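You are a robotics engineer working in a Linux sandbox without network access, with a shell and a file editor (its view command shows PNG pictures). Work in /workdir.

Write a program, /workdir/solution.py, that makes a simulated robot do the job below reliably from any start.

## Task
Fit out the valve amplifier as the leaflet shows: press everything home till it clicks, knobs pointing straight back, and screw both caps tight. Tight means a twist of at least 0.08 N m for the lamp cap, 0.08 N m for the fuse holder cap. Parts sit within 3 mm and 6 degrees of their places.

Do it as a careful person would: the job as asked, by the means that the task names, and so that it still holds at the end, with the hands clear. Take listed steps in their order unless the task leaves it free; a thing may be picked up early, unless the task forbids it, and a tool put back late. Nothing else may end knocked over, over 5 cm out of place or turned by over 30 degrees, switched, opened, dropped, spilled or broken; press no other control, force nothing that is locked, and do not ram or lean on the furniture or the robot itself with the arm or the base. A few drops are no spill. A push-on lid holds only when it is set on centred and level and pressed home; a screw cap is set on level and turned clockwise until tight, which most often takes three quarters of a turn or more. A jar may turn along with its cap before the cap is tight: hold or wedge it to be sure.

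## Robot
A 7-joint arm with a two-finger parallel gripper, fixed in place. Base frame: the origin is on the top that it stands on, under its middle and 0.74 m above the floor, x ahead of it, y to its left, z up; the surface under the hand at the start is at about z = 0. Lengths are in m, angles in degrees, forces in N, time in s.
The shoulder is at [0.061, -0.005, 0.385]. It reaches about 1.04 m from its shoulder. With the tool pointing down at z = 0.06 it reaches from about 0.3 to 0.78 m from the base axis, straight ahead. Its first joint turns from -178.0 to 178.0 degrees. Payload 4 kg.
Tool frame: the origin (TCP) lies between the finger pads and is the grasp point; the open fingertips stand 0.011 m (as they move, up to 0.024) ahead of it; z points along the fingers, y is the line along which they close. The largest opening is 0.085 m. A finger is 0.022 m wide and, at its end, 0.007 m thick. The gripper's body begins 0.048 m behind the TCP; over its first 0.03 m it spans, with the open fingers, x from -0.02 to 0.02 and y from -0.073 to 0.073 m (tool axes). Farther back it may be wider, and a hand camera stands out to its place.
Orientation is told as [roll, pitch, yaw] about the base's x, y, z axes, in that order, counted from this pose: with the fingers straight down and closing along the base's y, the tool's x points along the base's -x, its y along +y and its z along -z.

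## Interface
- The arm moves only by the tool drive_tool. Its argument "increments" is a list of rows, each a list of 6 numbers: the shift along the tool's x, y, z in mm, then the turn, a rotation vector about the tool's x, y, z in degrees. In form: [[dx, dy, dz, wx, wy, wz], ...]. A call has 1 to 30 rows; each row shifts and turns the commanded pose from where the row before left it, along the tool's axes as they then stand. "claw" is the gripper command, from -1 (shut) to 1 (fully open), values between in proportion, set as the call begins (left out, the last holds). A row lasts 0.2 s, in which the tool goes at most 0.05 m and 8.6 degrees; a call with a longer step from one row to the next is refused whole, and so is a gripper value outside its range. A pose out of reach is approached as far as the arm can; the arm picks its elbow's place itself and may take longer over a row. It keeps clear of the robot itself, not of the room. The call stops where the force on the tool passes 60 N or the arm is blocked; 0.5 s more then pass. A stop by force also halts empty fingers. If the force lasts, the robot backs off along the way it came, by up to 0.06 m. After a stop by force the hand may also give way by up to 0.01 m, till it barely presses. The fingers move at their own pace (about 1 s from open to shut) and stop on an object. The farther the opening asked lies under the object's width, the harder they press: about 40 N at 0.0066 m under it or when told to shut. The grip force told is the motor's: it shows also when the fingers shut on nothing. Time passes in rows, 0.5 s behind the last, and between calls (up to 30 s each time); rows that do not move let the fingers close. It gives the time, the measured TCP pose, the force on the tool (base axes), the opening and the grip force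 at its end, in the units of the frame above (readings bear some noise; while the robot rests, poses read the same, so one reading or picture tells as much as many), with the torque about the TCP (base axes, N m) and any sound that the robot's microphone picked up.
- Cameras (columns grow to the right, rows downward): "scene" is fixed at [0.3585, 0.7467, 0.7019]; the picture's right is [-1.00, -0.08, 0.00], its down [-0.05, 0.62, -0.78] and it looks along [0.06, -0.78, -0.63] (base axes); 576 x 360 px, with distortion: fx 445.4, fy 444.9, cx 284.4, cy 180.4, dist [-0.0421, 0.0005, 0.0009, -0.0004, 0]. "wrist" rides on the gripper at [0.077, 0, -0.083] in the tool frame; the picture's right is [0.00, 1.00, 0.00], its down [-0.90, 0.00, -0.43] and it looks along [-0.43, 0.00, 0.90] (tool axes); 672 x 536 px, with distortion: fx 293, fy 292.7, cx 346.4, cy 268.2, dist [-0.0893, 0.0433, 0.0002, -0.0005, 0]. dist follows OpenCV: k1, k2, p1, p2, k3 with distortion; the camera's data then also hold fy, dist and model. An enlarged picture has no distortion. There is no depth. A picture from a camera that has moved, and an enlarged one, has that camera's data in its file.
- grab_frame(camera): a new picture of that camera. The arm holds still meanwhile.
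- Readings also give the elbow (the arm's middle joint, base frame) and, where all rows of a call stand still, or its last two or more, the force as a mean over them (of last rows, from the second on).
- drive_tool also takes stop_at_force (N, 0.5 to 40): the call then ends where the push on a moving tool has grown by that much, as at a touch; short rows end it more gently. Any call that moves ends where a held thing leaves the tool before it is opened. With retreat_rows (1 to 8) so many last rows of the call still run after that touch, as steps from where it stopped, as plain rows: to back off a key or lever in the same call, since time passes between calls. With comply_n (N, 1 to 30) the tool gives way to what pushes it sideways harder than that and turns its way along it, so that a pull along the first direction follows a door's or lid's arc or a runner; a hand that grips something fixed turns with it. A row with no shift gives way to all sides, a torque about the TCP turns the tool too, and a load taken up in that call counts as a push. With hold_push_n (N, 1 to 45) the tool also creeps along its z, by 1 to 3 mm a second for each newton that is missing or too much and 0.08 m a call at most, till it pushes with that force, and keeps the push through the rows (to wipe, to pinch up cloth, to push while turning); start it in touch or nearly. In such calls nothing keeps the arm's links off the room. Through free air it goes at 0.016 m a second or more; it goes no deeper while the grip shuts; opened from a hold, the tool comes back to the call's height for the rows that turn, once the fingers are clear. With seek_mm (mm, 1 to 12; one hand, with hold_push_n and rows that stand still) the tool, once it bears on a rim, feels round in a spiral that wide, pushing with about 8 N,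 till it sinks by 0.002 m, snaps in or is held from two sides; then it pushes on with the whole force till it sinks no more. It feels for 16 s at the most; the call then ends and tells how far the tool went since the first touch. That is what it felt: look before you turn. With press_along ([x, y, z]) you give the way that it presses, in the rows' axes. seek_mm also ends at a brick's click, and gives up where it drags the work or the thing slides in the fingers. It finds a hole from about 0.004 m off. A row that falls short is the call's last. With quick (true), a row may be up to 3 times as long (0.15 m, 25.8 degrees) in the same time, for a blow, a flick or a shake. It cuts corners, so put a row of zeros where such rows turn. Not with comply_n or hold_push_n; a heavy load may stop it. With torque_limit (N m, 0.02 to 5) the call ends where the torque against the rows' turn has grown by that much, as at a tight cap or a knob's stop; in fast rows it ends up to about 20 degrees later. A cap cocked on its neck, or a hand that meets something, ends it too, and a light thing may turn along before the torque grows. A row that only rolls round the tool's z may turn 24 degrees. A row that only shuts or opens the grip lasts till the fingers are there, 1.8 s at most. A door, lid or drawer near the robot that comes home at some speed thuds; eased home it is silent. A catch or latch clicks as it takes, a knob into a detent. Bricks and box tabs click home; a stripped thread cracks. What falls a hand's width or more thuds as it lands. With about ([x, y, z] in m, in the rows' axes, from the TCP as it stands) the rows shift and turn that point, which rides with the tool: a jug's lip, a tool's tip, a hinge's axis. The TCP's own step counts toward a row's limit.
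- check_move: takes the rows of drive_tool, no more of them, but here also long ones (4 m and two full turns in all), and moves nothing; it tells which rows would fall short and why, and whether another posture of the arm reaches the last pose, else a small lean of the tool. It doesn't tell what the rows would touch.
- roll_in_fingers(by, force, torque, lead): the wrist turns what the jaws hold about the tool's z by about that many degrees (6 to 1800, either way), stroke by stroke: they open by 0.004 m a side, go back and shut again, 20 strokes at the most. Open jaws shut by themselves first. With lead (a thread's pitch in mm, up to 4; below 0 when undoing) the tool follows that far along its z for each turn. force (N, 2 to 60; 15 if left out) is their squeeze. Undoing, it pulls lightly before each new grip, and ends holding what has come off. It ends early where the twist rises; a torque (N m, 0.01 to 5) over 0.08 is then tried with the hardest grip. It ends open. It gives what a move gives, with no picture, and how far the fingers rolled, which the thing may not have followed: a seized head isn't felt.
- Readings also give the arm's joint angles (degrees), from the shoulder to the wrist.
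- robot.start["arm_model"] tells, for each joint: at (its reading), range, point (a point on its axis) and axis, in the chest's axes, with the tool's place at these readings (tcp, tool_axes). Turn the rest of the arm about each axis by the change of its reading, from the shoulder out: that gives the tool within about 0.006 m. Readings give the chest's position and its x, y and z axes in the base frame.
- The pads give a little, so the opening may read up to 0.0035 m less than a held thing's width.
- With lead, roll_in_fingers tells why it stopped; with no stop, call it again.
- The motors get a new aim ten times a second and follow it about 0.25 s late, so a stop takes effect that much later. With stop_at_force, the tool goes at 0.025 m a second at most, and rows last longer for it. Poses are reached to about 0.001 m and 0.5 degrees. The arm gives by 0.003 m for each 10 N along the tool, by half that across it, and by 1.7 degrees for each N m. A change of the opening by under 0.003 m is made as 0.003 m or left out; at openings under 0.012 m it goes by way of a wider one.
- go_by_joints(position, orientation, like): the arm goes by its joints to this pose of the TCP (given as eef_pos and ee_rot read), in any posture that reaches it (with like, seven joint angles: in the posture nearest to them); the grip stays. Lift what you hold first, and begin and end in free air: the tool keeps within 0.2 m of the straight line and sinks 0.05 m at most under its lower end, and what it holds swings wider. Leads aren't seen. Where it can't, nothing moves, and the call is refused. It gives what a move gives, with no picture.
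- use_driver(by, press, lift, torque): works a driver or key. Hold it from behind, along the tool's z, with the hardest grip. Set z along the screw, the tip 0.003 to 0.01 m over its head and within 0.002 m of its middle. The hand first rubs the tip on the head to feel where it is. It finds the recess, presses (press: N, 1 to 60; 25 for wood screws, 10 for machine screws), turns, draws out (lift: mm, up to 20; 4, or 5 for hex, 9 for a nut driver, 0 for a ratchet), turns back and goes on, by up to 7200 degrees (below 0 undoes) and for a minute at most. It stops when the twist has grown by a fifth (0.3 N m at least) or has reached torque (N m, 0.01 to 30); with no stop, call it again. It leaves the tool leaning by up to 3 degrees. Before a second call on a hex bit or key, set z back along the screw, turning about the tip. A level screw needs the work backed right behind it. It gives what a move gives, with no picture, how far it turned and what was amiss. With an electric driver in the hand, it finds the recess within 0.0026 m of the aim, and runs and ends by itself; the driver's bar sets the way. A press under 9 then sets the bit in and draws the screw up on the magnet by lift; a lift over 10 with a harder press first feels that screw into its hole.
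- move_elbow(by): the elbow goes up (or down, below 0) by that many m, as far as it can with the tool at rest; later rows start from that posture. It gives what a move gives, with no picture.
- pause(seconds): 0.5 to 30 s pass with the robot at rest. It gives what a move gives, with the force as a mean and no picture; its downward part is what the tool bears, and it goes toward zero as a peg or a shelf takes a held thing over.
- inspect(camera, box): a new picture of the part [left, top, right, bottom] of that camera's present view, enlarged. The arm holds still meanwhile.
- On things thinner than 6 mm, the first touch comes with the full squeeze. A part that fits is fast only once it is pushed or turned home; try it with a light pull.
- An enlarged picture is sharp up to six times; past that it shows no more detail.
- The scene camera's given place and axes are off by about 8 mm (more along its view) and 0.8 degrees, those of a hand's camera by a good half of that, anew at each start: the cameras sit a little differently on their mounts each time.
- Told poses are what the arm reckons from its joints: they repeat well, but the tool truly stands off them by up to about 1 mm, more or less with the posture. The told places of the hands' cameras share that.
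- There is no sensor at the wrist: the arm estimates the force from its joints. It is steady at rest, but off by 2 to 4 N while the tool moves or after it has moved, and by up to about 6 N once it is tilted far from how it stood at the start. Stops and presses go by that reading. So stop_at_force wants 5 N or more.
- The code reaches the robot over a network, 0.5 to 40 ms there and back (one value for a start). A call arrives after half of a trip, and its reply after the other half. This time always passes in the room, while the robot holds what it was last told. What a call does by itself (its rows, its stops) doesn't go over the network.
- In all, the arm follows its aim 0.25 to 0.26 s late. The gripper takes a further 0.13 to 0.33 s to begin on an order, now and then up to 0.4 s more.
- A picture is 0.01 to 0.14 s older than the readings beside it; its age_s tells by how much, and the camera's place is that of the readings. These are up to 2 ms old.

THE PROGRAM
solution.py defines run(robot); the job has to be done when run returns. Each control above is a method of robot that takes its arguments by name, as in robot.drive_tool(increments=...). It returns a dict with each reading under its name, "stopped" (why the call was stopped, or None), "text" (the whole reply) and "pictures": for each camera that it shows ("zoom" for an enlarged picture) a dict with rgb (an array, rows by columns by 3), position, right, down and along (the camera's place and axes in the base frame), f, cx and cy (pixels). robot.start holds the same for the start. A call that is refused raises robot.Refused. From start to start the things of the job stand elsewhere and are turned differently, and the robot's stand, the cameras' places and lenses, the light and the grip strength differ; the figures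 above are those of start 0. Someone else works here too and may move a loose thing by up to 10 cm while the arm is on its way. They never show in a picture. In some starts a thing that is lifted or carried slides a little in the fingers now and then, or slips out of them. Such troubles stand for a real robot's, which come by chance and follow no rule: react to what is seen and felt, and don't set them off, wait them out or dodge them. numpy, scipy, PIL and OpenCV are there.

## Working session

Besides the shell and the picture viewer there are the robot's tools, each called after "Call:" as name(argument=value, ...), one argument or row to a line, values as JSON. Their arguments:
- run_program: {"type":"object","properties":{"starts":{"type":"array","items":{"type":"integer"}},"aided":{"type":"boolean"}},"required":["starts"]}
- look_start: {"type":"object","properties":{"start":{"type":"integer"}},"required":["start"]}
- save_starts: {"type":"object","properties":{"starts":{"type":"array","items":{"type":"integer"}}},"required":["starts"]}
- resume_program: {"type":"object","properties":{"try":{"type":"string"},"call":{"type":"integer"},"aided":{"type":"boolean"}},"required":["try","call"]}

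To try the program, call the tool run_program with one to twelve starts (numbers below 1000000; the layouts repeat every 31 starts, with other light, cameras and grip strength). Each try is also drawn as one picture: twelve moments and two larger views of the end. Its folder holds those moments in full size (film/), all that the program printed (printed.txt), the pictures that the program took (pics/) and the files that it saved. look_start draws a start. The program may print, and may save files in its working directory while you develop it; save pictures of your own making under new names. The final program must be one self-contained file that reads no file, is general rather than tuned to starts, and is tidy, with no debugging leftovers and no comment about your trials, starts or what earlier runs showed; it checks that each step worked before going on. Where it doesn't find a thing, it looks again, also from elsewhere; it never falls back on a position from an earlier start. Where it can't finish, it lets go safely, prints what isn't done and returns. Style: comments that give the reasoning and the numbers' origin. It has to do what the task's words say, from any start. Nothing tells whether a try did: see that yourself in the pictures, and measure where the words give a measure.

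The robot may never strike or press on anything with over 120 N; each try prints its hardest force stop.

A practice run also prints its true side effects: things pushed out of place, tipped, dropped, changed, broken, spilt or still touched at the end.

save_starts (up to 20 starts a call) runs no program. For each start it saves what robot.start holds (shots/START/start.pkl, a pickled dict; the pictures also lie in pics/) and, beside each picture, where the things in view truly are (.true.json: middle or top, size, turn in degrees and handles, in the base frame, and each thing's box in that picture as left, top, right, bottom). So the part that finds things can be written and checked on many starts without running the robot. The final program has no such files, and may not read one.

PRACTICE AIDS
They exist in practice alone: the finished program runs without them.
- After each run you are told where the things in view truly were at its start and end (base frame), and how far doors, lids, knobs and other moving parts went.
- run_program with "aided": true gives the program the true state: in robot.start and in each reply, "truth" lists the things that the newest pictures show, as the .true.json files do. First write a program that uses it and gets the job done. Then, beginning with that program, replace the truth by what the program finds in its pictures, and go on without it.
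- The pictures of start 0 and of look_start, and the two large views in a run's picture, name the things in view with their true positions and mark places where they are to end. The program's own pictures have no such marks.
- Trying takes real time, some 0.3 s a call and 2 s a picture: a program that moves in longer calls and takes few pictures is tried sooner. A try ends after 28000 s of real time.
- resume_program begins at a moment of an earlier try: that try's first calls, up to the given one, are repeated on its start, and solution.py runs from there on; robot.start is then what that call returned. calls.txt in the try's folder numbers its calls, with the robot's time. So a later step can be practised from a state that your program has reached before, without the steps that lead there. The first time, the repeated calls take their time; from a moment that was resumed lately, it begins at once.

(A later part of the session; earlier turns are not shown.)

```bash
cd /workdir; cat src/80_handling.py
```

```text
# --------------------------------------------------------------------------------------
# Handling parts
# --------------------------------------------------------------------------------------

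TOUCH, DRAGGING = 7.0, 6.0  # N; the force reading wanders by up to 4 N while the arm moves
# Parts slide in the fingers from about 35 N on, so harder pushes are made on their tops.
PUSHES_IN_HAND, PUSHES_ON_TOP = (16, 26), (20, 32, 45)
THREAD_PITCH, THREAD_ANGLE = 0.75 * MM, 1050  # both caps get tight after about three turns
MOST_STROKES = 40
LAST_STROKES = 42  # pads that slip on a tight cap creep off it, by up to 1 mm in 8 degrees
TIGHT = 0.16  # N m, as the mean of four strokes: the task's 0.08, and twice that mean's error


class Handler:
    """Takes parts, puts them down, presses them home and turns them."""

    def __init__(self, surveyor, planner):
        self.surveyor, self.planner = surveyor, planner
        self.mover, self.arm, self.bench = surveyor.mover, surveyor.arm, surveyor.bench
        self.width = 0.0  # of the part in the hand

    def opening(self, tool, width, part):
        """The widest opening, up to 6 mm a side, that brings the fingers no nearer to other things."""
        widths = width + 2 * np.arange(LEAST_MARGIN, 6.1 * MM, MM)
        tools = tool.shifted(np.zeros((len(widths), 3)))
        gaps = hand_gaps(self.bench.solids(part) + self.bench.clutter, tools, widths, 3 * MM, -np.inf)
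        return widths[gaps > gaps[0] - 0.3 * MM].max()

    @staticmethod
    def stand_off(tool, part):
        """From a grip, the way to where the fingers are well over the part; in the pads' plane."""
        closing = tool.rot[:, 1]
        way = unit(UP - closing[2] * closing)
        top = part.pose.place(part.kind.hull)[:, 2].max()
        return way * max(0.04, top + 0.022 - tool.place([0, 0, tip_reach(0)])[2]) / way[2]

    def approach(self, tool, way):
        """Goes to `way` off a pose of the tool, which counts as failed if the arm can't get there."""
        try:
            self.mover.travel(tool.shifted(way))
        except Trouble:
            self.planner.failed.append(tool)
            raise

    def feel_to(self, tool, way):
        """Comes along `way` to a pose that should be free, ready to stop at a touch."""
        arm = self.arm
        for short, step in ((12, 5), (5, 4), (0, 3)):  # each leg makes up the last one's error
            pose = tool.shifted(short * MM * unit(way))
            if arm.glide(pose, step * MM, stop_at_force=TOUCH) and norm(arm.tool.pos - pose.pos) > 2.5 * MM:
                arm.glide(tool.shifted(way), 0.01)
                self.planner.failed.append(tool)
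                raise Trouble("the fingers met something", tool.pos)

    def sound(self, tool, part):
        """A slim part that lies there leaves the fingertips no room for the 1 mm that heights are
        off, so they feel for what it lies on. Corrects the part's height and the hand's."""
        arm, bench, hand = self.arm, self.bench, self.mover.balls()
        drops = np.arange(0, 4.6, 0.1) * MM
        gap = drops[clearance(bench.slabs(), tool.shifted(-np.outer(drops, UP)), hand) < 0].min(initial=1)
        if gap == 1 or clearance(bench.solids(part), tool.shifted(-UP * gap)[None], hand)[0] < -0.2 * MM:
            return
        arm.glide(tool.shifted(-UP * (gap + 4 * MM)), 1.5 * MM, stop_at_force=TOUCH)
        error = np.clip(arm.tool.pos[2] + gap - tool.pos[2], -2.5 * MM, 2.5 * MM)
        resting = bench.lay_down(part.kind, part.middle, bearing(part.pose.axis))
        rise = Part(part.kind, resting).middle[2] + error - part.middle[2]
        part.pose = part.pose.shifted(UP * rise)
        # A little deeper than planned is surer, but the tips reach out by 0.4 mm as they shut.
        arm.settle(tool.shifted(UP * max(rise - MM, error - gap + 0.4 * MM)))

    def grip(self, tool, width, part):
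        """Shuts the fingers on a part, and checks by their opening that they hold it."""
        opening = self.arm.width
        self.arm.open_to(width - 13 * MM)  # the full squeeze, but they cannot snap shut on losing it
        if not -3.5 * MM < self.arm.width - width < 2.5 * MM:  # the pads give by up to 3.5 mm
            self.arm.open_to(opening)
            self.arm.glide(self.arm.tool.shifted(self.stand_off(tool, part)), 0.01)
            self.planner.failed.append(tool)
            raise Trouble(f"the fingers did not get hold of the {part.kind.name}", part.middle)

    def hover(self, transfer, opening):
        """Goes over a part and checks its place. Gives the tool's pose on it, and the way out."""
        part, before = transfer.part, transfer.part.pose
        tool = before @ transfer.grip
        way = self.stand_off(tool, part)
        self.arm.open_to(opening)
        self.approach(tool, way)
        self.surveyor.glance(part, rise=0.15, lean=0.3, swing=3)
        if norm(part.pose.pos - before.pos) > 3 * MM:
            raise Trouble(f"the {part.kind.name} has shifted")
        if not self.arm.is_at(tool.shifted(way)):
            self.approach(tool, way)
        tool = tool.turned(least_turn(before.axis, part.pose.axis), before.pos)
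        return tool.shifted(part.pose.pos - before.pos), way

    def drag(self, transfer):
        """The fingertips grip better than the bench does, so the part goes along with them."""
        arm, part = self.arm, transfer.part
        tool, way = self.hover(transfer, transfer.width)
        self.feel_to(tool.shifted(UP * MM), way)
        arm.push_down(DRAGGING, rest=6)
        rows = straight_way(arm.tool, arm.tool.shifted(transfer.drag), 0.004)
        arm.push_down(DRAGGING, list(rows), stop_at_force=15)
        arm.glide(arm.tool.shifted(way), 0.01)
        part.pose = part.pose.shifted(transfer.drag)
        self.planner.failed.append(tool)  # in case that it has stayed behind
        self.surveyor.glance(part, shift=3, swing=10)

    def pick(self, transfer):
        arm, part = self.arm, transfer.part
        tool, way = self.hover(transfer, self.opening(part.pose @ transfer.grip, transfer.width, part))
        self.feel_to(tool, way)
        if part.lying:
            self.sound(tool, part)
        self.grip(tool, transfer.width, part)
        self.bench.parts.remove(part)
        self.mover.load = self.centred(Part(part.kind, arm.tool.inverse() @ part.pose))
        self.width = transfer.width
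        arm.glide(arm.tool.shifted(UP * 0.02), 0.005)
        self.check_held()

    @staticmethod
    def centred(load):
        """The pads draw a part to their middle, and square to them."""
        along = abs(load.pose.axis[1]) > 0.7
        square = load.pose.axis * ([0, 1, 0] if along else [1, 0, 1])
        load.pose = load.pose.turned(least_turn(load.pose.axis, square), load.middle)
        load.pose = load.pose.shifted(-Y * load.middle[1])
        return load

    def check_held(self):
        if self.arm.width < self.width - 4 * MM:
            raise Dropped("the part slipped out of the fingers", self.arm.tool.pos)

    def measure_held(self):
        """Looks at how the part now sits in the fingers."""
        arm, load = self.arm, self.mover.load
        self.check_held()
        if abs(load.pose.axis[1]) > 0.7:  # held by its ends, which the pads hide
            return
        picture = arm.close_up(arm.tool.place(load.middle), 0.012 + load.kind.length / 2 * MM, 0.5 * MM)
        height = load.pose.local(UP * (tip_reach(self.width) - 5 * MM))[2]
        sighting = fit_held(picture, load, np.clip(height, 0, load.kind.length * MM), self.bench.things())
        part = sighting.part if sighting.sure else self.held()
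        self.surveyor.read_pointer(part, [picture])
        load.pose = arm.tool.inverse() @ part.pose

    def aim(self, tool, goal):
        """The pose nearest to this one of the tool that has the held part right at the goal."""
        load = self.mover.load
        if goal.keyed:
            return goal.pose @ load.pose.inverse()
        tool = tool.turned(least_turn((tool @ load.pose).axis, goal.pose.axis), tool.pos)
        return tool.shifted(goal.pose.pos - (tool @ load.pose).pos)

    def held(self):
        return Part(self.mover.load.kind, self.arm.tool @ self.mover.load.pose)

    def put(self, goals):
        """Brings the held part to the best of the goals, lets go of it there, and gives it."""
        arm = self.arm
        goal, tool = self.planner.placing(self.mover.load, self.width, goals)
        clicks = arm.clicks
        if goal.seat:
            self.insert(goal, tool)
        else:
            self.set_down(goal, tool)
        part = self.held()
        if goal.seat:  # it drops in as far as it goes by itself, or stays where it was pushed
            part.clicked = arm.clicks > clicks
            foot = (part.pose.pos[2] - self.bench.level) / MM
            height = goal.seat.home if part.clicked else np.clip(foot + 1, goal.seat.home, goal.seat.snug)
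            upright = part.pose.turned(least_turn(part.pose.axis, UP), part.pose.pos)
            part.pose = Pose(self.bench.place(goal.seat, height).pos, upright.rot)
            part.seat = goal.seat if goal.seat.fixture is CHASSIS else None
        self.release(part)
        return part

    def put_down_here(self):
        """As a last resort, lowers the held part onto whatever is below it."""
        arm = self.arm
        arm.glide(arm.tool.shifted(UP * (self.bench.level - arm.tool.pos[2])), 0.005, stop_at_force=TOUCH)
        self.release(self.held())

    def release(self, part):
        arm, tool = self.arm, self.arm.tool
        arm.open_to(self.opening(tool, self.width, None))
        self.mover.load = None
        self.bench.parts.append(part)
        arm.glide(tool.shifted(self.stand_off(tool, part)), 0.01)
        if part.kind is KNOB or not part.clicked:  # a click tells more than a picture does
            self.surveyor.glance(part, shift=1.5, rise=1 if part.seat else 0.15, lean=2, swing=6)

    def set_down(self, goal, tool):
        arm = self.arm
        self.approach(tool, UP * 0.025)
        self.measure_held()
        tool = self.aim(tool, goal)
        if not arm.glide(tool.shifted(UP * 5 * MM), 0.005, stop_at_force=TOUCH):
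            arm.glide(tool.shifted(-UP * 5 * MM), 0.002, stop_at_force=TOUCH)
        if arm.tool.pos[2] > tool.pos[2] + 5 * MM:
            raise Trouble("something is in the way", goal.pose.pos)

    def refit(self, fixture):
        """Checks a fixture's place from close by, for it is loose. Gives the change in its pose."""
        bench, old, held = self.bench, self.bench.poses[fixture], self.held()
        others = bench.part_solids() + held.kind.solids(held.pose)
        pose, support = fit_fixture([self.arm.picture()], fixture, old, others, 1.5)
        if support < 0.75 * FIXTURE_SEEN:
            raise Trouble(f"the {fixture.name} is not where it was", self.arm.tool.pos)
        bench.move(fixture, pose)
        return pose @ old.inverse()

    def insert(self, goal, tool):
        """Lowers the held part into or onto a seat, and pushes it home if it has a click."""
        arm, seat = self.arm, goal.seat
        depth, slim = (goal.pose.pos[2] - self.bench.level) / MM, seat.kind in SLIM

        def aimed(height):
            return self.aim(tool, goal).shifted(UP * (height - depth) * MM)

        def foot():
            return (self.held().pose.pos[2] - self.bench.level) / MM

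        def is_in():
            aside = norm((self.held().pose.pos - goal.pose.pos)[:2]) / MM
            needed = seat.mouth - seat.kind.length / 6 if slim else min(seat.snug + 2, seat.mouth - 1)
            return (foot() < needed and aside < 4.5
                    and angle_between(self.held().pose.axis, UP) < 12)

        self.approach(tool, UP * (seat.mouth + 14 - depth) * MM)
        self.measure_held()
        if seat.fixture is CHASSIS:
            goal = Goal(self.refit(CHASSIS) @ goal.pose, seat=seat)
        # Feeling for the hole would swivel a slim part in the fingers. That is rather set down anew,
        # each time shifted along the pads, the one way in which its place is unsure.
        along_pads = unit(np.cross(tool.rot[:, 1], UP))
        for shift in (0, 0, 1.7, -1.7, 3.4, -3.4) if slim else (0, 0, 0):
            for over in (8, 3):
                arm.glide(aimed(seat.mouth + over).shifted(shift * MM * along_pads), 0.004)
            down = aimed(max(depth, seat.snug) - 0.5).shifted(shift * MM * along_pads)
            arm.glide(down, 0.003, stop_at_force=TOUCH)
            if not is_in() and not slim:
                arm.push_down(10, rest=2, seek_mm=3)
            if is_in() and slim:  # the hand also sinks if the part gives way in the fingers
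                self.measure_held()
            if is_in():
                break
            arm.glide(arm.tool.shifted(UP * (seat.mouth + 12 - foot()) * MM), 0.005)
            self.measure_held()
        else:
            raise Trouble(f"the {seat.kind.name} does not go in")
        if goal.keyed:
            self.true_pointer(seat)
        if depth < seat.snug - 0.1:
            self.push_till_click(PUSHES_IN_HAND, lambda: foot() < seat.home - 2)

    def true_pointer(self, seat):
        """A knob that has clicked home no longer turns, so it is trued while loose on its shaft."""
        arm, snug = self.arm, self.bench.place(seat, seat.snug)
        for _ in range(3):
            picture = arm.close_up(snug.place([0, 0, 0.01]), 0.02, 0.5 * MM)
            knob = fit_part([picture], KNOB, snug, [], shift=0.7, rise=1, lean=1.5).part
            seen = along_pointer(picture, knob.pose)
            error = wrap(snug.yaw - seen.yaw) if seen else 0.0
            if abs(error) < 1.2:
                break
            arm.glide(arm.tool.turned(about(UP, np.clip(error, -15, 15)), snug.pos))
        self.mover.load.pose = arm.tool.inverse() @ snug

    def push_till_click(self, forces, too_deep):
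        arm, clicks = self.arm, self.arm.clicks
        for force in forces:
            arm.push_down(force, rest=4)
            if arm.clicks > clicks or too_deep():
                break
        arm.push_down(3, rest=3)  # the arm is springy: ease off before letting go
        return arm.clicks > clicks

    def press_on_top(self, part):
        """Presses a seated part home with the shut fingertips."""
        arm = self.arm
        tilt, spin = grid([0, 8, -8, 15, -15, 22, -22, 30, -30, 37, -37], SPINS)
        # On a flat top, a leaning fingertip bears with its lower edge; that goes over the middle.
        aside = 9 * MM * np.sign(tilt) * (part.kind.radii[-1] > 5)
        tools = (Pose(part.top, about(UP, spin) @ POINTING_DOWN @ about(Y, tilt))
                 @ Pose(np.outer(aside, X) - UP * tip_reach(0)))
        cost = self.planner.rate(tools, 0.0, part) + 4 * tilt_cost(tilt)
        if not np.isfinite(cost.min()):
            raise Trouble(f"the fingers cannot reach the top of the {part.kind.name}")
        tool = tools[cost.argmin()]
        arm.open_to(0)
        self.approach(tool, UP * 0.03)
        self.feel_to(tool.shifted(UP * 4 * MM), UP * 0.026)
        sunk = tool.pos[2] - (part.seat.snug - part.seat.home + 3) * MM
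        arm.glide(tool.shifted(-UP * 4 * MM), 0.002, stop_at_force=TOUCH)
        part.clicked = self.push_till_click(PUSHES_ON_TOP, lambda: arm.tool.pos[2] < sunk)
        arm.glide(tool.shifted(UP * 0.045), 0.01)

    def screw_tight(self, part):
        """Screws a cap on, stroke by stroke, till the fingers slip on it.

        The tool leans where it must, so each stroke swings it about the cap's axis. The torque
        reading is off by 0.1 N m or so after a move, but steady at rest, so the twist on the cap is
        what it loses when the fingers open. Slipping pads give 0.2 to 0.4 N m."""
        arm, axis = self.arm, self.bench.place(part.seat, 0).pos
        start, width, sweep = self.planner.stroke(part, 105)
        way = self.stand_off(start, part)
        opening = min(self.opening(start.turned(about(UP, -sweep * share), axis), width, part)
                      for share in (0, 0.5, 1))
        arm.open_to(opening)
        self.approach(start, way)
        self.feel_to(start, way)
        twists = []

        def swung(tool, first, last):
            angles = np.linspace(first, last, int(np.ceil(abs(last - first) / 7)) + 1)[1:]
            return [tool.turned(about(UP, -angle), axis) for angle in angles]

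        def torque():
            return arm.reading["ft_torque"][2] + np.cross(arm.tool.pos - axis, arm.reading["ft_force"])[2]

        for count in range(MOST_STROKES):
            angle = min(sweep, max(THREAD_ANGLE - part.turned, LAST_STROKES))
            part.turned += angle
            self.grip(start, width, part)
            if count:
                arm.follow(swung(start, 0, angle))
            else:  # pressed down at first, so that the thread takes
                arm.push_down(6, swung(arm.tool, 0, angle))
                arm.push_down(2, rest=2)
            gripping = torque()
            arm.open_to(opening)
            if part.turned > THREAD_ANGLE:  # any earlier, a twist is a chance reading
                twists.append(gripping - torque())
            else:
                start = start.shifted(-UP * THREAD_PITCH * angle / 360)
            if tight := len(twists) >= 4 and np.mean(twists[-4:]) > TIGHT:
                break
            arm.follow(swung(start, angle, 0))
            arm.settle(start, 0.6 * MM)
        arm.glide(arm.tool.shifted(way), 0.01)
        return tight
```

```bash
cd /workdir; cat src/90_job.py; cat src/35_parts.py; cat dev/c1.py
```

```text
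# --------------------------------------------------------------------------------------
# The job
# --------------------------------------------------------------------------------------

POINTER_WITHIN = 5.0  # degrees: the task's 6, less the error of measuring


class Job:
    MOST_MOVES = 24  # for one seat, retries included

    def __init__(self, robot):
        self.arm, self.bench = Arm(robot), Bench()
        self.mover, self.planner = Mover(self.arm, self.bench), Planner(self.bench)
        self.surveyor = Surveyor(self.mover)
        self.handler = Handler(self.surveyor, self.planner)
        self.plans = []  # functions that give the goals for the part in the hand, try by try
        self.done = []

    def run(self):
        self.surveyor.find_chassis()
        self.surveyor.search()
        for seat in SEATS:
            self.fill(seat)
            self.done.append(seat)

    def fill(self, seat):
        """Makes one move after another till the seat's part is in it and fast."""
        trouble, self.planner.failed, self.planner.detours = None, [], 0
        for _ in range(self.MOST_MOVES):
            try:
                if trouble:
                    last, trouble = trouble, None
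                    self.recover(last, seat)
                elif self.mover.load:
                    self.unload()
                elif part := self.bench.occupant(seat):
                    if self.fasten(part):
                        return
                else:
                    self.fetch(seat)
            except Trouble as error:
                print(f"{seat.kind.name}: {error}")
                trouble = error
                if isinstance(error, Dropped):
                    self.mover.load = None
        raise Hopeless(f"gave up on the {seat.kind.name}")

    def recover(self, trouble, seat):
        if not self.mover.load and self.arm.width < 0.06:
            self.mover.rise()
            self.arm.open_to(FULLY_OPEN)
        if self.mover.load:
            self.handler.measure_held()
        if trouble.place is None:
            return
        at_seat = norm((trouble.place - self.bench.place(seat, 0).pos)[:2]) < 0.07
        if at_seat and self.surveyor.missing()[seat.kind] and not self.bench.occupant(seat):
            self.mover.rise()
            self.surveyor.check_seat(seat)
            if self.bench.occupant(seat):
                return
        self.surveyor.search(trouble.place, seat.kind)

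    def fetch(self, seat):
        for side in (45, 0, 22):  # each search looks from other sides
            if not self.bench.loose(seat.kind):
                self.surveyor.search(needed=seat.kind, side=side)
        if not self.bench.loose(seat.kind):
            raise Hopeless(f"no {seat.kind.name} is to be seen")
        planner = self.planner
        transfer = planner.choose(seat)
        if not transfer:
            place = self.bench.loose(seat.kind)[0].middle
            raise Trouble(f"the fingers cannot get at the {seat.kind.name}", place)
        if transfer.goals:
            self.handler.pick(transfer)
            self.plans = [lambda: transfer.goals]
            if transfer.goals[0].seat is seat:  # a second try, wherever the chassis may be by then
                self.plans.append(lambda: planner.seat_goals(seat))
            else:
                planner.detours += 1
        else:
            self.handler.drag(transfer)

    def unload(self):
        """Puts the held part where it was meant to go. If that has failed, the part may have been
        misjudged, so it is put down anywhere and examined afresh."""
        if self.plans:
            self.handler.put(self.plans.pop(0)())
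        else:
            held = self.handler.held()
            part = self.handler.put(self.planner.standing_goals(held) + self.planner.lying_goals(held))
            self.bench.parts.remove(part)
            self.surveyor.examine(part)

    def fasten(self, part):
        """Does the next thing that a seated part needs; tells whether it needs no more."""
        seat, handler = part.seat, self.handler
        if seat.kind in CAPS:
            if not handler.screw_tight(part):
                raise Trouble("the cap does not get tight")
        elif seat.snug > seat.home and not part.clicked:
            handler.press_on_top(part)
            if not part.clicked:  # it counts as loose again, so it is taken out and set in anew
                part.seat = None
                raise Trouble(f"the {seat.kind.name} does not click", part.middle)
        else:
            return self.check_pointer(part) if seat.kind is KNOB else True
        part.pose = Pose(self.bench.place(seat, seat.home).pos, part.pose.rot)
        if seat.kind is KNOB or not part.clicked:
            self.surveyor.glance(part, shift=0.5, rise=1)
        return seat.kind in CAPS

    def check_pointer(self, part):
        """A knob that points amiss counts as loose again, so that it is pulled off and put on anew."""
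        if abs(wrap(self.bench.place(part.seat, 0).yaw - part.pose.yaw)) > POINTER_WITHIN:
            part.seat, part.clicked = None, False
        return part.clicked

    def finish(self):
        """Leaves nothing in the hand, and the hand well clear."""
        self.plans = []
        for step in (self.unload, self.handler.put_down_here):
            if self.mover.load:
                with contextlib.suppress(Trouble):
                    step()
        with contextlib.suppress(Trouble):
            self.mover.rise(0.25)
        for seat in SEATS:
            if seat not in self.done:
                print(f"not done: the {seat.kind.name} at {seat.at}")


def run(robot):
    job = Job(robot)
    try:
        job.run()
    except (Trouble, Hopeless) as trouble:
        print(trouble)
    job.finish()
def contour(profile, spacing):
    """Points along a turned shape's profile, with their normals: radius, height, outward, upward."""
    corners, points = np.array(profile, float), []
    for a, b in zip(corners, corners[1:]):
        count = int(np.ceil(norm(b - a) / spacing))
        points += [(*(a + (b - a) * (k + 0.5) / count), *(unit(b - a)[::-1] * [1, -1])) for k in range(count)]
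    return np.array(points)


def creases(profile, spacing):
    """Points and tangents of a profile's blunt corners, and the normals of the faces on either side."""
    corners, rings = np.array(profile, float), [np.zeros((4, 0, 3))]
    for a, b, c in zip(corners, corners[1:], corners[2:]):
        if 0.5 < unit(b - a) @ unit(c - b) < 0.99:
            points, tangents = ring(0, 0, b[1], b[0], spacing)
            rings.append([points, tangents, *(rise * np.cross(tangents, UP) - run * UP
                                              for run, rise in (unit(b - a), unit(c - b)))])
    return np.concatenate(rings, 1)


@dataclass(eq=False)
class Kind:
    """A kind of part. All are turned shapes; a part's frame has its origin at the foot (the end
    that goes in) and z toward the top. A knob's x is its pointer."""
    name: str
    profile: list  # (radius, height) from the foot to the top
    rims: list     # (radius, height) of the circles that show as edges
    bands: list    # (tint, from height, to height)
    hole: tuple = None  # the rim that alone tells the ends apart, where the other end is plain black
    core: list = ()     # the profile of what is opaque, if the rest is glass
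    firm: float = np.inf  # the radius beyond which it gives way to the fingers and to the bench

    def __post_init__(self):
        self.radii, self.heights = np.array(self.profile, float).T
        self.length, self.radius = self.heights[-1], self.radii.max()
        self.spacing = self.radius / 5
        self.rim_edges = joined([ring(0, 0, z, r, self.spacing) for r, z in self.rims])
        outlines = [profile for profile in (self.profile, self.core) if profile]
        flanks = np.vstack([contour(profile, self.spacing) for profile in outlines])
        self.flanks = np.unique(flanks[(flanks[:, 2] > 0.3) & (flanks[:, 0] > 0)], axis=0)
        self.creases = np.concatenate([creases(profile, self.spacing) for profile in outlines], 1)
        skin = []  # points and normals all over the surface, and the band that each is in
        for r, z, outward, upward in contour([(0, 0), *self.profile, (0, self.length)], self.spacing):
            points = ring(0, 0, z, r, self.spacing)[0]
            band = next((k for k, (_, low, high) in enumerate(self.bands) if low <= z <= high), -1)
            skin.append((points, unit(points * [1, 1, 0]) * outward + UP * upward,
                         np.full((len(points), 1), band)))
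        self.skin = joined(skin)
        levels = np.unique(np.r_[self.heights, np.arange(0, self.length, 7)])
        self.hull = np.vstack([ring(0, 0, z, self.radius_at(z - 1e-6, z + 1e-6), 7)[0] for z in levels])
        self.balls = clustered(np.c_[self.hull, np.zeros(len(self.hull))])

    def radius_at(self, *heights):
        return np.max([np.interp(z, self.heights, self.radii, 0, 0) for z in heights], 0)

    def firm_radius_at(self, heights):
        return np.minimum(self.radius_at(heights), self.firm)

    def solids(self, pose):
        """Cylinders that enclose the part, one from each step of the profile to the next."""
        steps = [0, *self.heights[1:][np.diff(self.heights) == 0], self.length]
        return [Rod(pose, 0, 0, self.radius_at(*np.linspace(low + 0.1, high - 0.1, 9)), low, high)
                for low, high in zip(steps, steps[1:])]

    def shape(self, pose=Pose()):
        return Turned(pose, self.radii, self.heights)

    def opaque(self, pose):
        return Turned(pose, *np.array(self.core or self.profile, float).T)

    def edges(self, eye):
        """Points and tangents of the rims, and of the outline as an eye there sees it."""
        points, tangents, below, above = self.creases
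        on_outline = dot(below, eye - points) * dot(above, eye - points) < 0
        r, z, outward, upward = self.flanks.T
        facing = (r - upward / outward * (eye[2] / MM - z)) / max(norm(eye[:2]) / MM, 1e-3)
        r, z, outward, upward, facing = (a[np.abs(facing) < 0.9, None]
                                         for a in (r, z, outward, upward, facing))
        sides = [heading(bearing(eye) + way * np.degrees(np.arccos(facing[:, 0]))) for way in (1, -1)]
        return joined([self.rim_edges, (points[on_outline], tangents[on_outline])]
                      + [((r * side + z * UP) * MM, outward * UP - upward * side) for side in sides])


def large_valve(name, top, tint):
    """These differ only in length and in the tint of the base. In the glass are a dark anode between
    two mica discs, and a silvered dome."""
    base = [(9.8, 0), (9.8, 11), (16, 11), (16, 32)]
    return Kind(name, base + [(14.2, 32), (14.2, top - 9), (10, top - 3), (2, top)],
                [(16, 11.5), (16, 31.5), (12.6, 38.3), (12.6, top - 17.8)],
                [(tint, 11, 32), (GREY, 36, top)],
                core=base + [(0, 32), (0, 38), (7.2, 38), (7.2, top - 18), (0, top - 18), (0, top - 13.3),
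                             (13.1, top - 13.3), (13.1, top - 9.3), (9.3, top - 3.8), (1, top - 1)])


KNOB = Kind("knob", [(12.2, 0), (12.2, 2.5), (10.3, 2.5), (10.1, 18)],
            [(12.2, 1.2), (10, 18)], [(BLACK, 0, 18)], firm=10.3)
FUSE = Kind("fuse", [(3.15, 0), (3.15, 32)],
            [(3.15, 0), (3.15, 6), (3.15, 26), (3.15, 32)], [(GREY, 0, 32)])
BULB = Kind("bulb",
            [(3.45, 0), (4.55, 1.2), (4.55, 14.7), (5.25, 17), (5.25, 23.1), (3.9, 26.2), (1.1, 27.6)],
            [(3.45, 0), (4.55, 1.2), (4.55, 14.7)], [(BRASS, 1.2, 14.2), (GREY, 15.2, 27.6)])
FUSE_CAP = Kind("fuse cap", [(10.4, 0), (10.4, 20.4)],
                [(10.4, 0), (7.3, 0), (10.2, 20.4)], [(BLACK, 0, 20.4)], hole=(7.3, 0))
LAMP_CAP = Kind("lamp cap", [(11.3, 0), (11.3, 22), (10.2, 22), (10, 24.5), (7.2, 28), (2, 30)],
                [(11.3, 0), (8.3, 0), (10.8, 22)], [(GREY, 0, 21), (RED, 22.5, 30)])
PREAMP = Kind("preamp valve", [(6.4, 0), (6.4, 7), (10.3, 7), (10.3, 47), (7.3, 52.3), (1.5, 55)],
              [(9.1, 14.2), (9.1, 36.5), (9.4, 41)], [(GREY, 12, 55)],
              core=[(0, 12), (8.5, 12), (8.5, 14), (5.2, 14), (5.2, 36), (0, 36), (0, 41), (9.4, 41),
                    (9.4, 46.3), (6.9, 51.6), (1, 54)])
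SHIELD = Kind("shield", [(14.4, 0), (14.4, 62)],
              [(14.4, 0), (14.4, 62), (6, 62)], [(GREY, 0, 62)], hole=(6, 62))
POWER, RECTIFIER = large_valve("power valve", 81, BLACK), large_valve("rectifier", 91, RUST)


@dataclass(eq=False)
class Seat:
    """A place for a part on a fixture. The heights are those of the part's foot."""
    kind: Kind
    fixture: Fixture
    at: tuple
    mouth: float  # where it begins to go in or on
    snug: float   # where it stops going by itself
    home: float   # where it ends up


# The job, in the leaflet's order. The heights were felt out with the parts in the hand.
SEATS = ([Seat(KNOB, CHASSIS, at, 65, 56.3, 55) for at in SHAFTS]
         + [Seat(FUSE, CHASSIS, FUSE_HOLDER, 76, 52, 52), Seat(BULB, CHASSIS, LAMP_HOLDER, 66, 53.3, 52),
            Seat(FUSE_CAP, CHASSIS, FUSE_HOLDER, 84, 71, 68.7),
            Seat(LAMP_CAP, CHASSIS, LAMP_HOLDER, 78, 61.1, 58.8)]
         + [Seat(PREAMP, CHASSIS, at, 70, 59, 53) for at in PREAMP_SOCKETS]
         + [Seat(SHIELD, CHASSIS, at, 108, 62, 52.3) for at in PREAMP_SOCKETS]
         + [Seat(kind, CHASSIS, at, 64.4, 61.9, 53.3)
            for kind, at in zip((POWER, POWER, RECTIFIER), BIG_SOCKETS)])
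CAPS, SLIM = (FUSE_CAP, LAMP_CAP), (FUSE, BULB)

# Where the parts are kept, unless they have toppled.
STORES = ([Seat(KNOB, TRAY, at, 8, 8, 8)
           for at in ((-68, 18), (-6, 18), (56, 18), (-56, -25), (6, -25), (68, -25))]
          + [Seat(FUSE, TRAY, FUSE_HOLE, 18, 8, 8), Seat(BULB, TRAY, BULB_HOLE, 18, 8, 8),
             Seat(FUSE_CAP, TRAY, (-22, -70), 8, 8, 8), Seat(LAMP_CAP, TRAY, (-70, -70), 8, 8, 8)]
          + [Seat(SHIELD, TRAY, (x, 68), 8, 8, 8) for x in (-65, 0, 65)]
          + [Seat(PREAMP, RACK, at, 20, 13, 13) for at in SMALL_HOLES]
          + [Seat(kind, RACK, at, 20, 9, 9) for kind, at in zip((POWER, POWER, RECTIFIER), LARGE_HOLES)])


@dataclass(eq=False)
class Part:
    kind: Kind
    pose: Pose
    seat: Seat = None      # on the chassis, once it has been put there
    clicked: bool = False
    turned: float = 0.0    # how far a cap has been screwed on

    @property
    def middle(self):
        return self.pose.place([0, 0, self.kind.length / 2 * MM])

    @property
    def top(self):
        return self.pose.place([0, 0, self.kind.length * MM])

    @property
    def lying(self):
        return abs(self.pose.axis[2]) < 0.7

    @property
    def upright(self):
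        return self.pose.axis[2] >= 0.7


import glob,re,numpy as np,pickle,sys
from rn import *
rows=[]
for d in sorted(glob.glob('/workdir/runs/%s_*/'%(sys.argv[1] if len(sys.argv)>1 else '02[4678]'))):
    if not os.path.exists(d+'end.pkl'): continue
    name='%d:%s'%(int(d.split('/')[-2][:3]),d.split('start')[-1][:-1]); st=pickle.load(open(d+'end.pkl','rb')); ch=Pose(*st['poses']['chassis'])
    on=False
    for l in open(d+'log.txt'):
        if '# == seat' in l: seat=SEATS[int(l.split()[3])]
        if '#  stroke' in l: on=True; tilt,sweep=map(int,re.findall(r'\d+',l)); R=[]; continue
        if on and '#  screwed' in l:
            on=False; axis=ch.place([*np.array(seat.at)*MM,0]); tw=[];tz=[];yw=[]
            for a,b in zip(R,R[1:]):
                if a[3]>20 and b[3]<10:
                    T=lambda r:r[2]+np.cross(r[0]-axis,r[1])[2]
                    tw.append(T(a)-T(b)); tz.append(T(a))
            rows.append((name,seat.kind.name,tilt,sweep,tw,tz))
        m=re.search(r't [\d.]+ (\[.*?\]) (\[.*?\]) F (\[.*?\]) Tz (\S+) w (\S+) (\S+)',l)
        if on and m: R.append((np.array(eval(m[1]))*MM,np.array(eval(m[3])),float(m[4]),float(m[6])))
pickle.dump(rows,open('c1.pkl','wb'))
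for n,k,t,s,tw,tz in rows: print(n,k[:4],'t%d s%d'%(t,s),s*len(tw),' '.join('%d'%(x*100) for x in tw))
```

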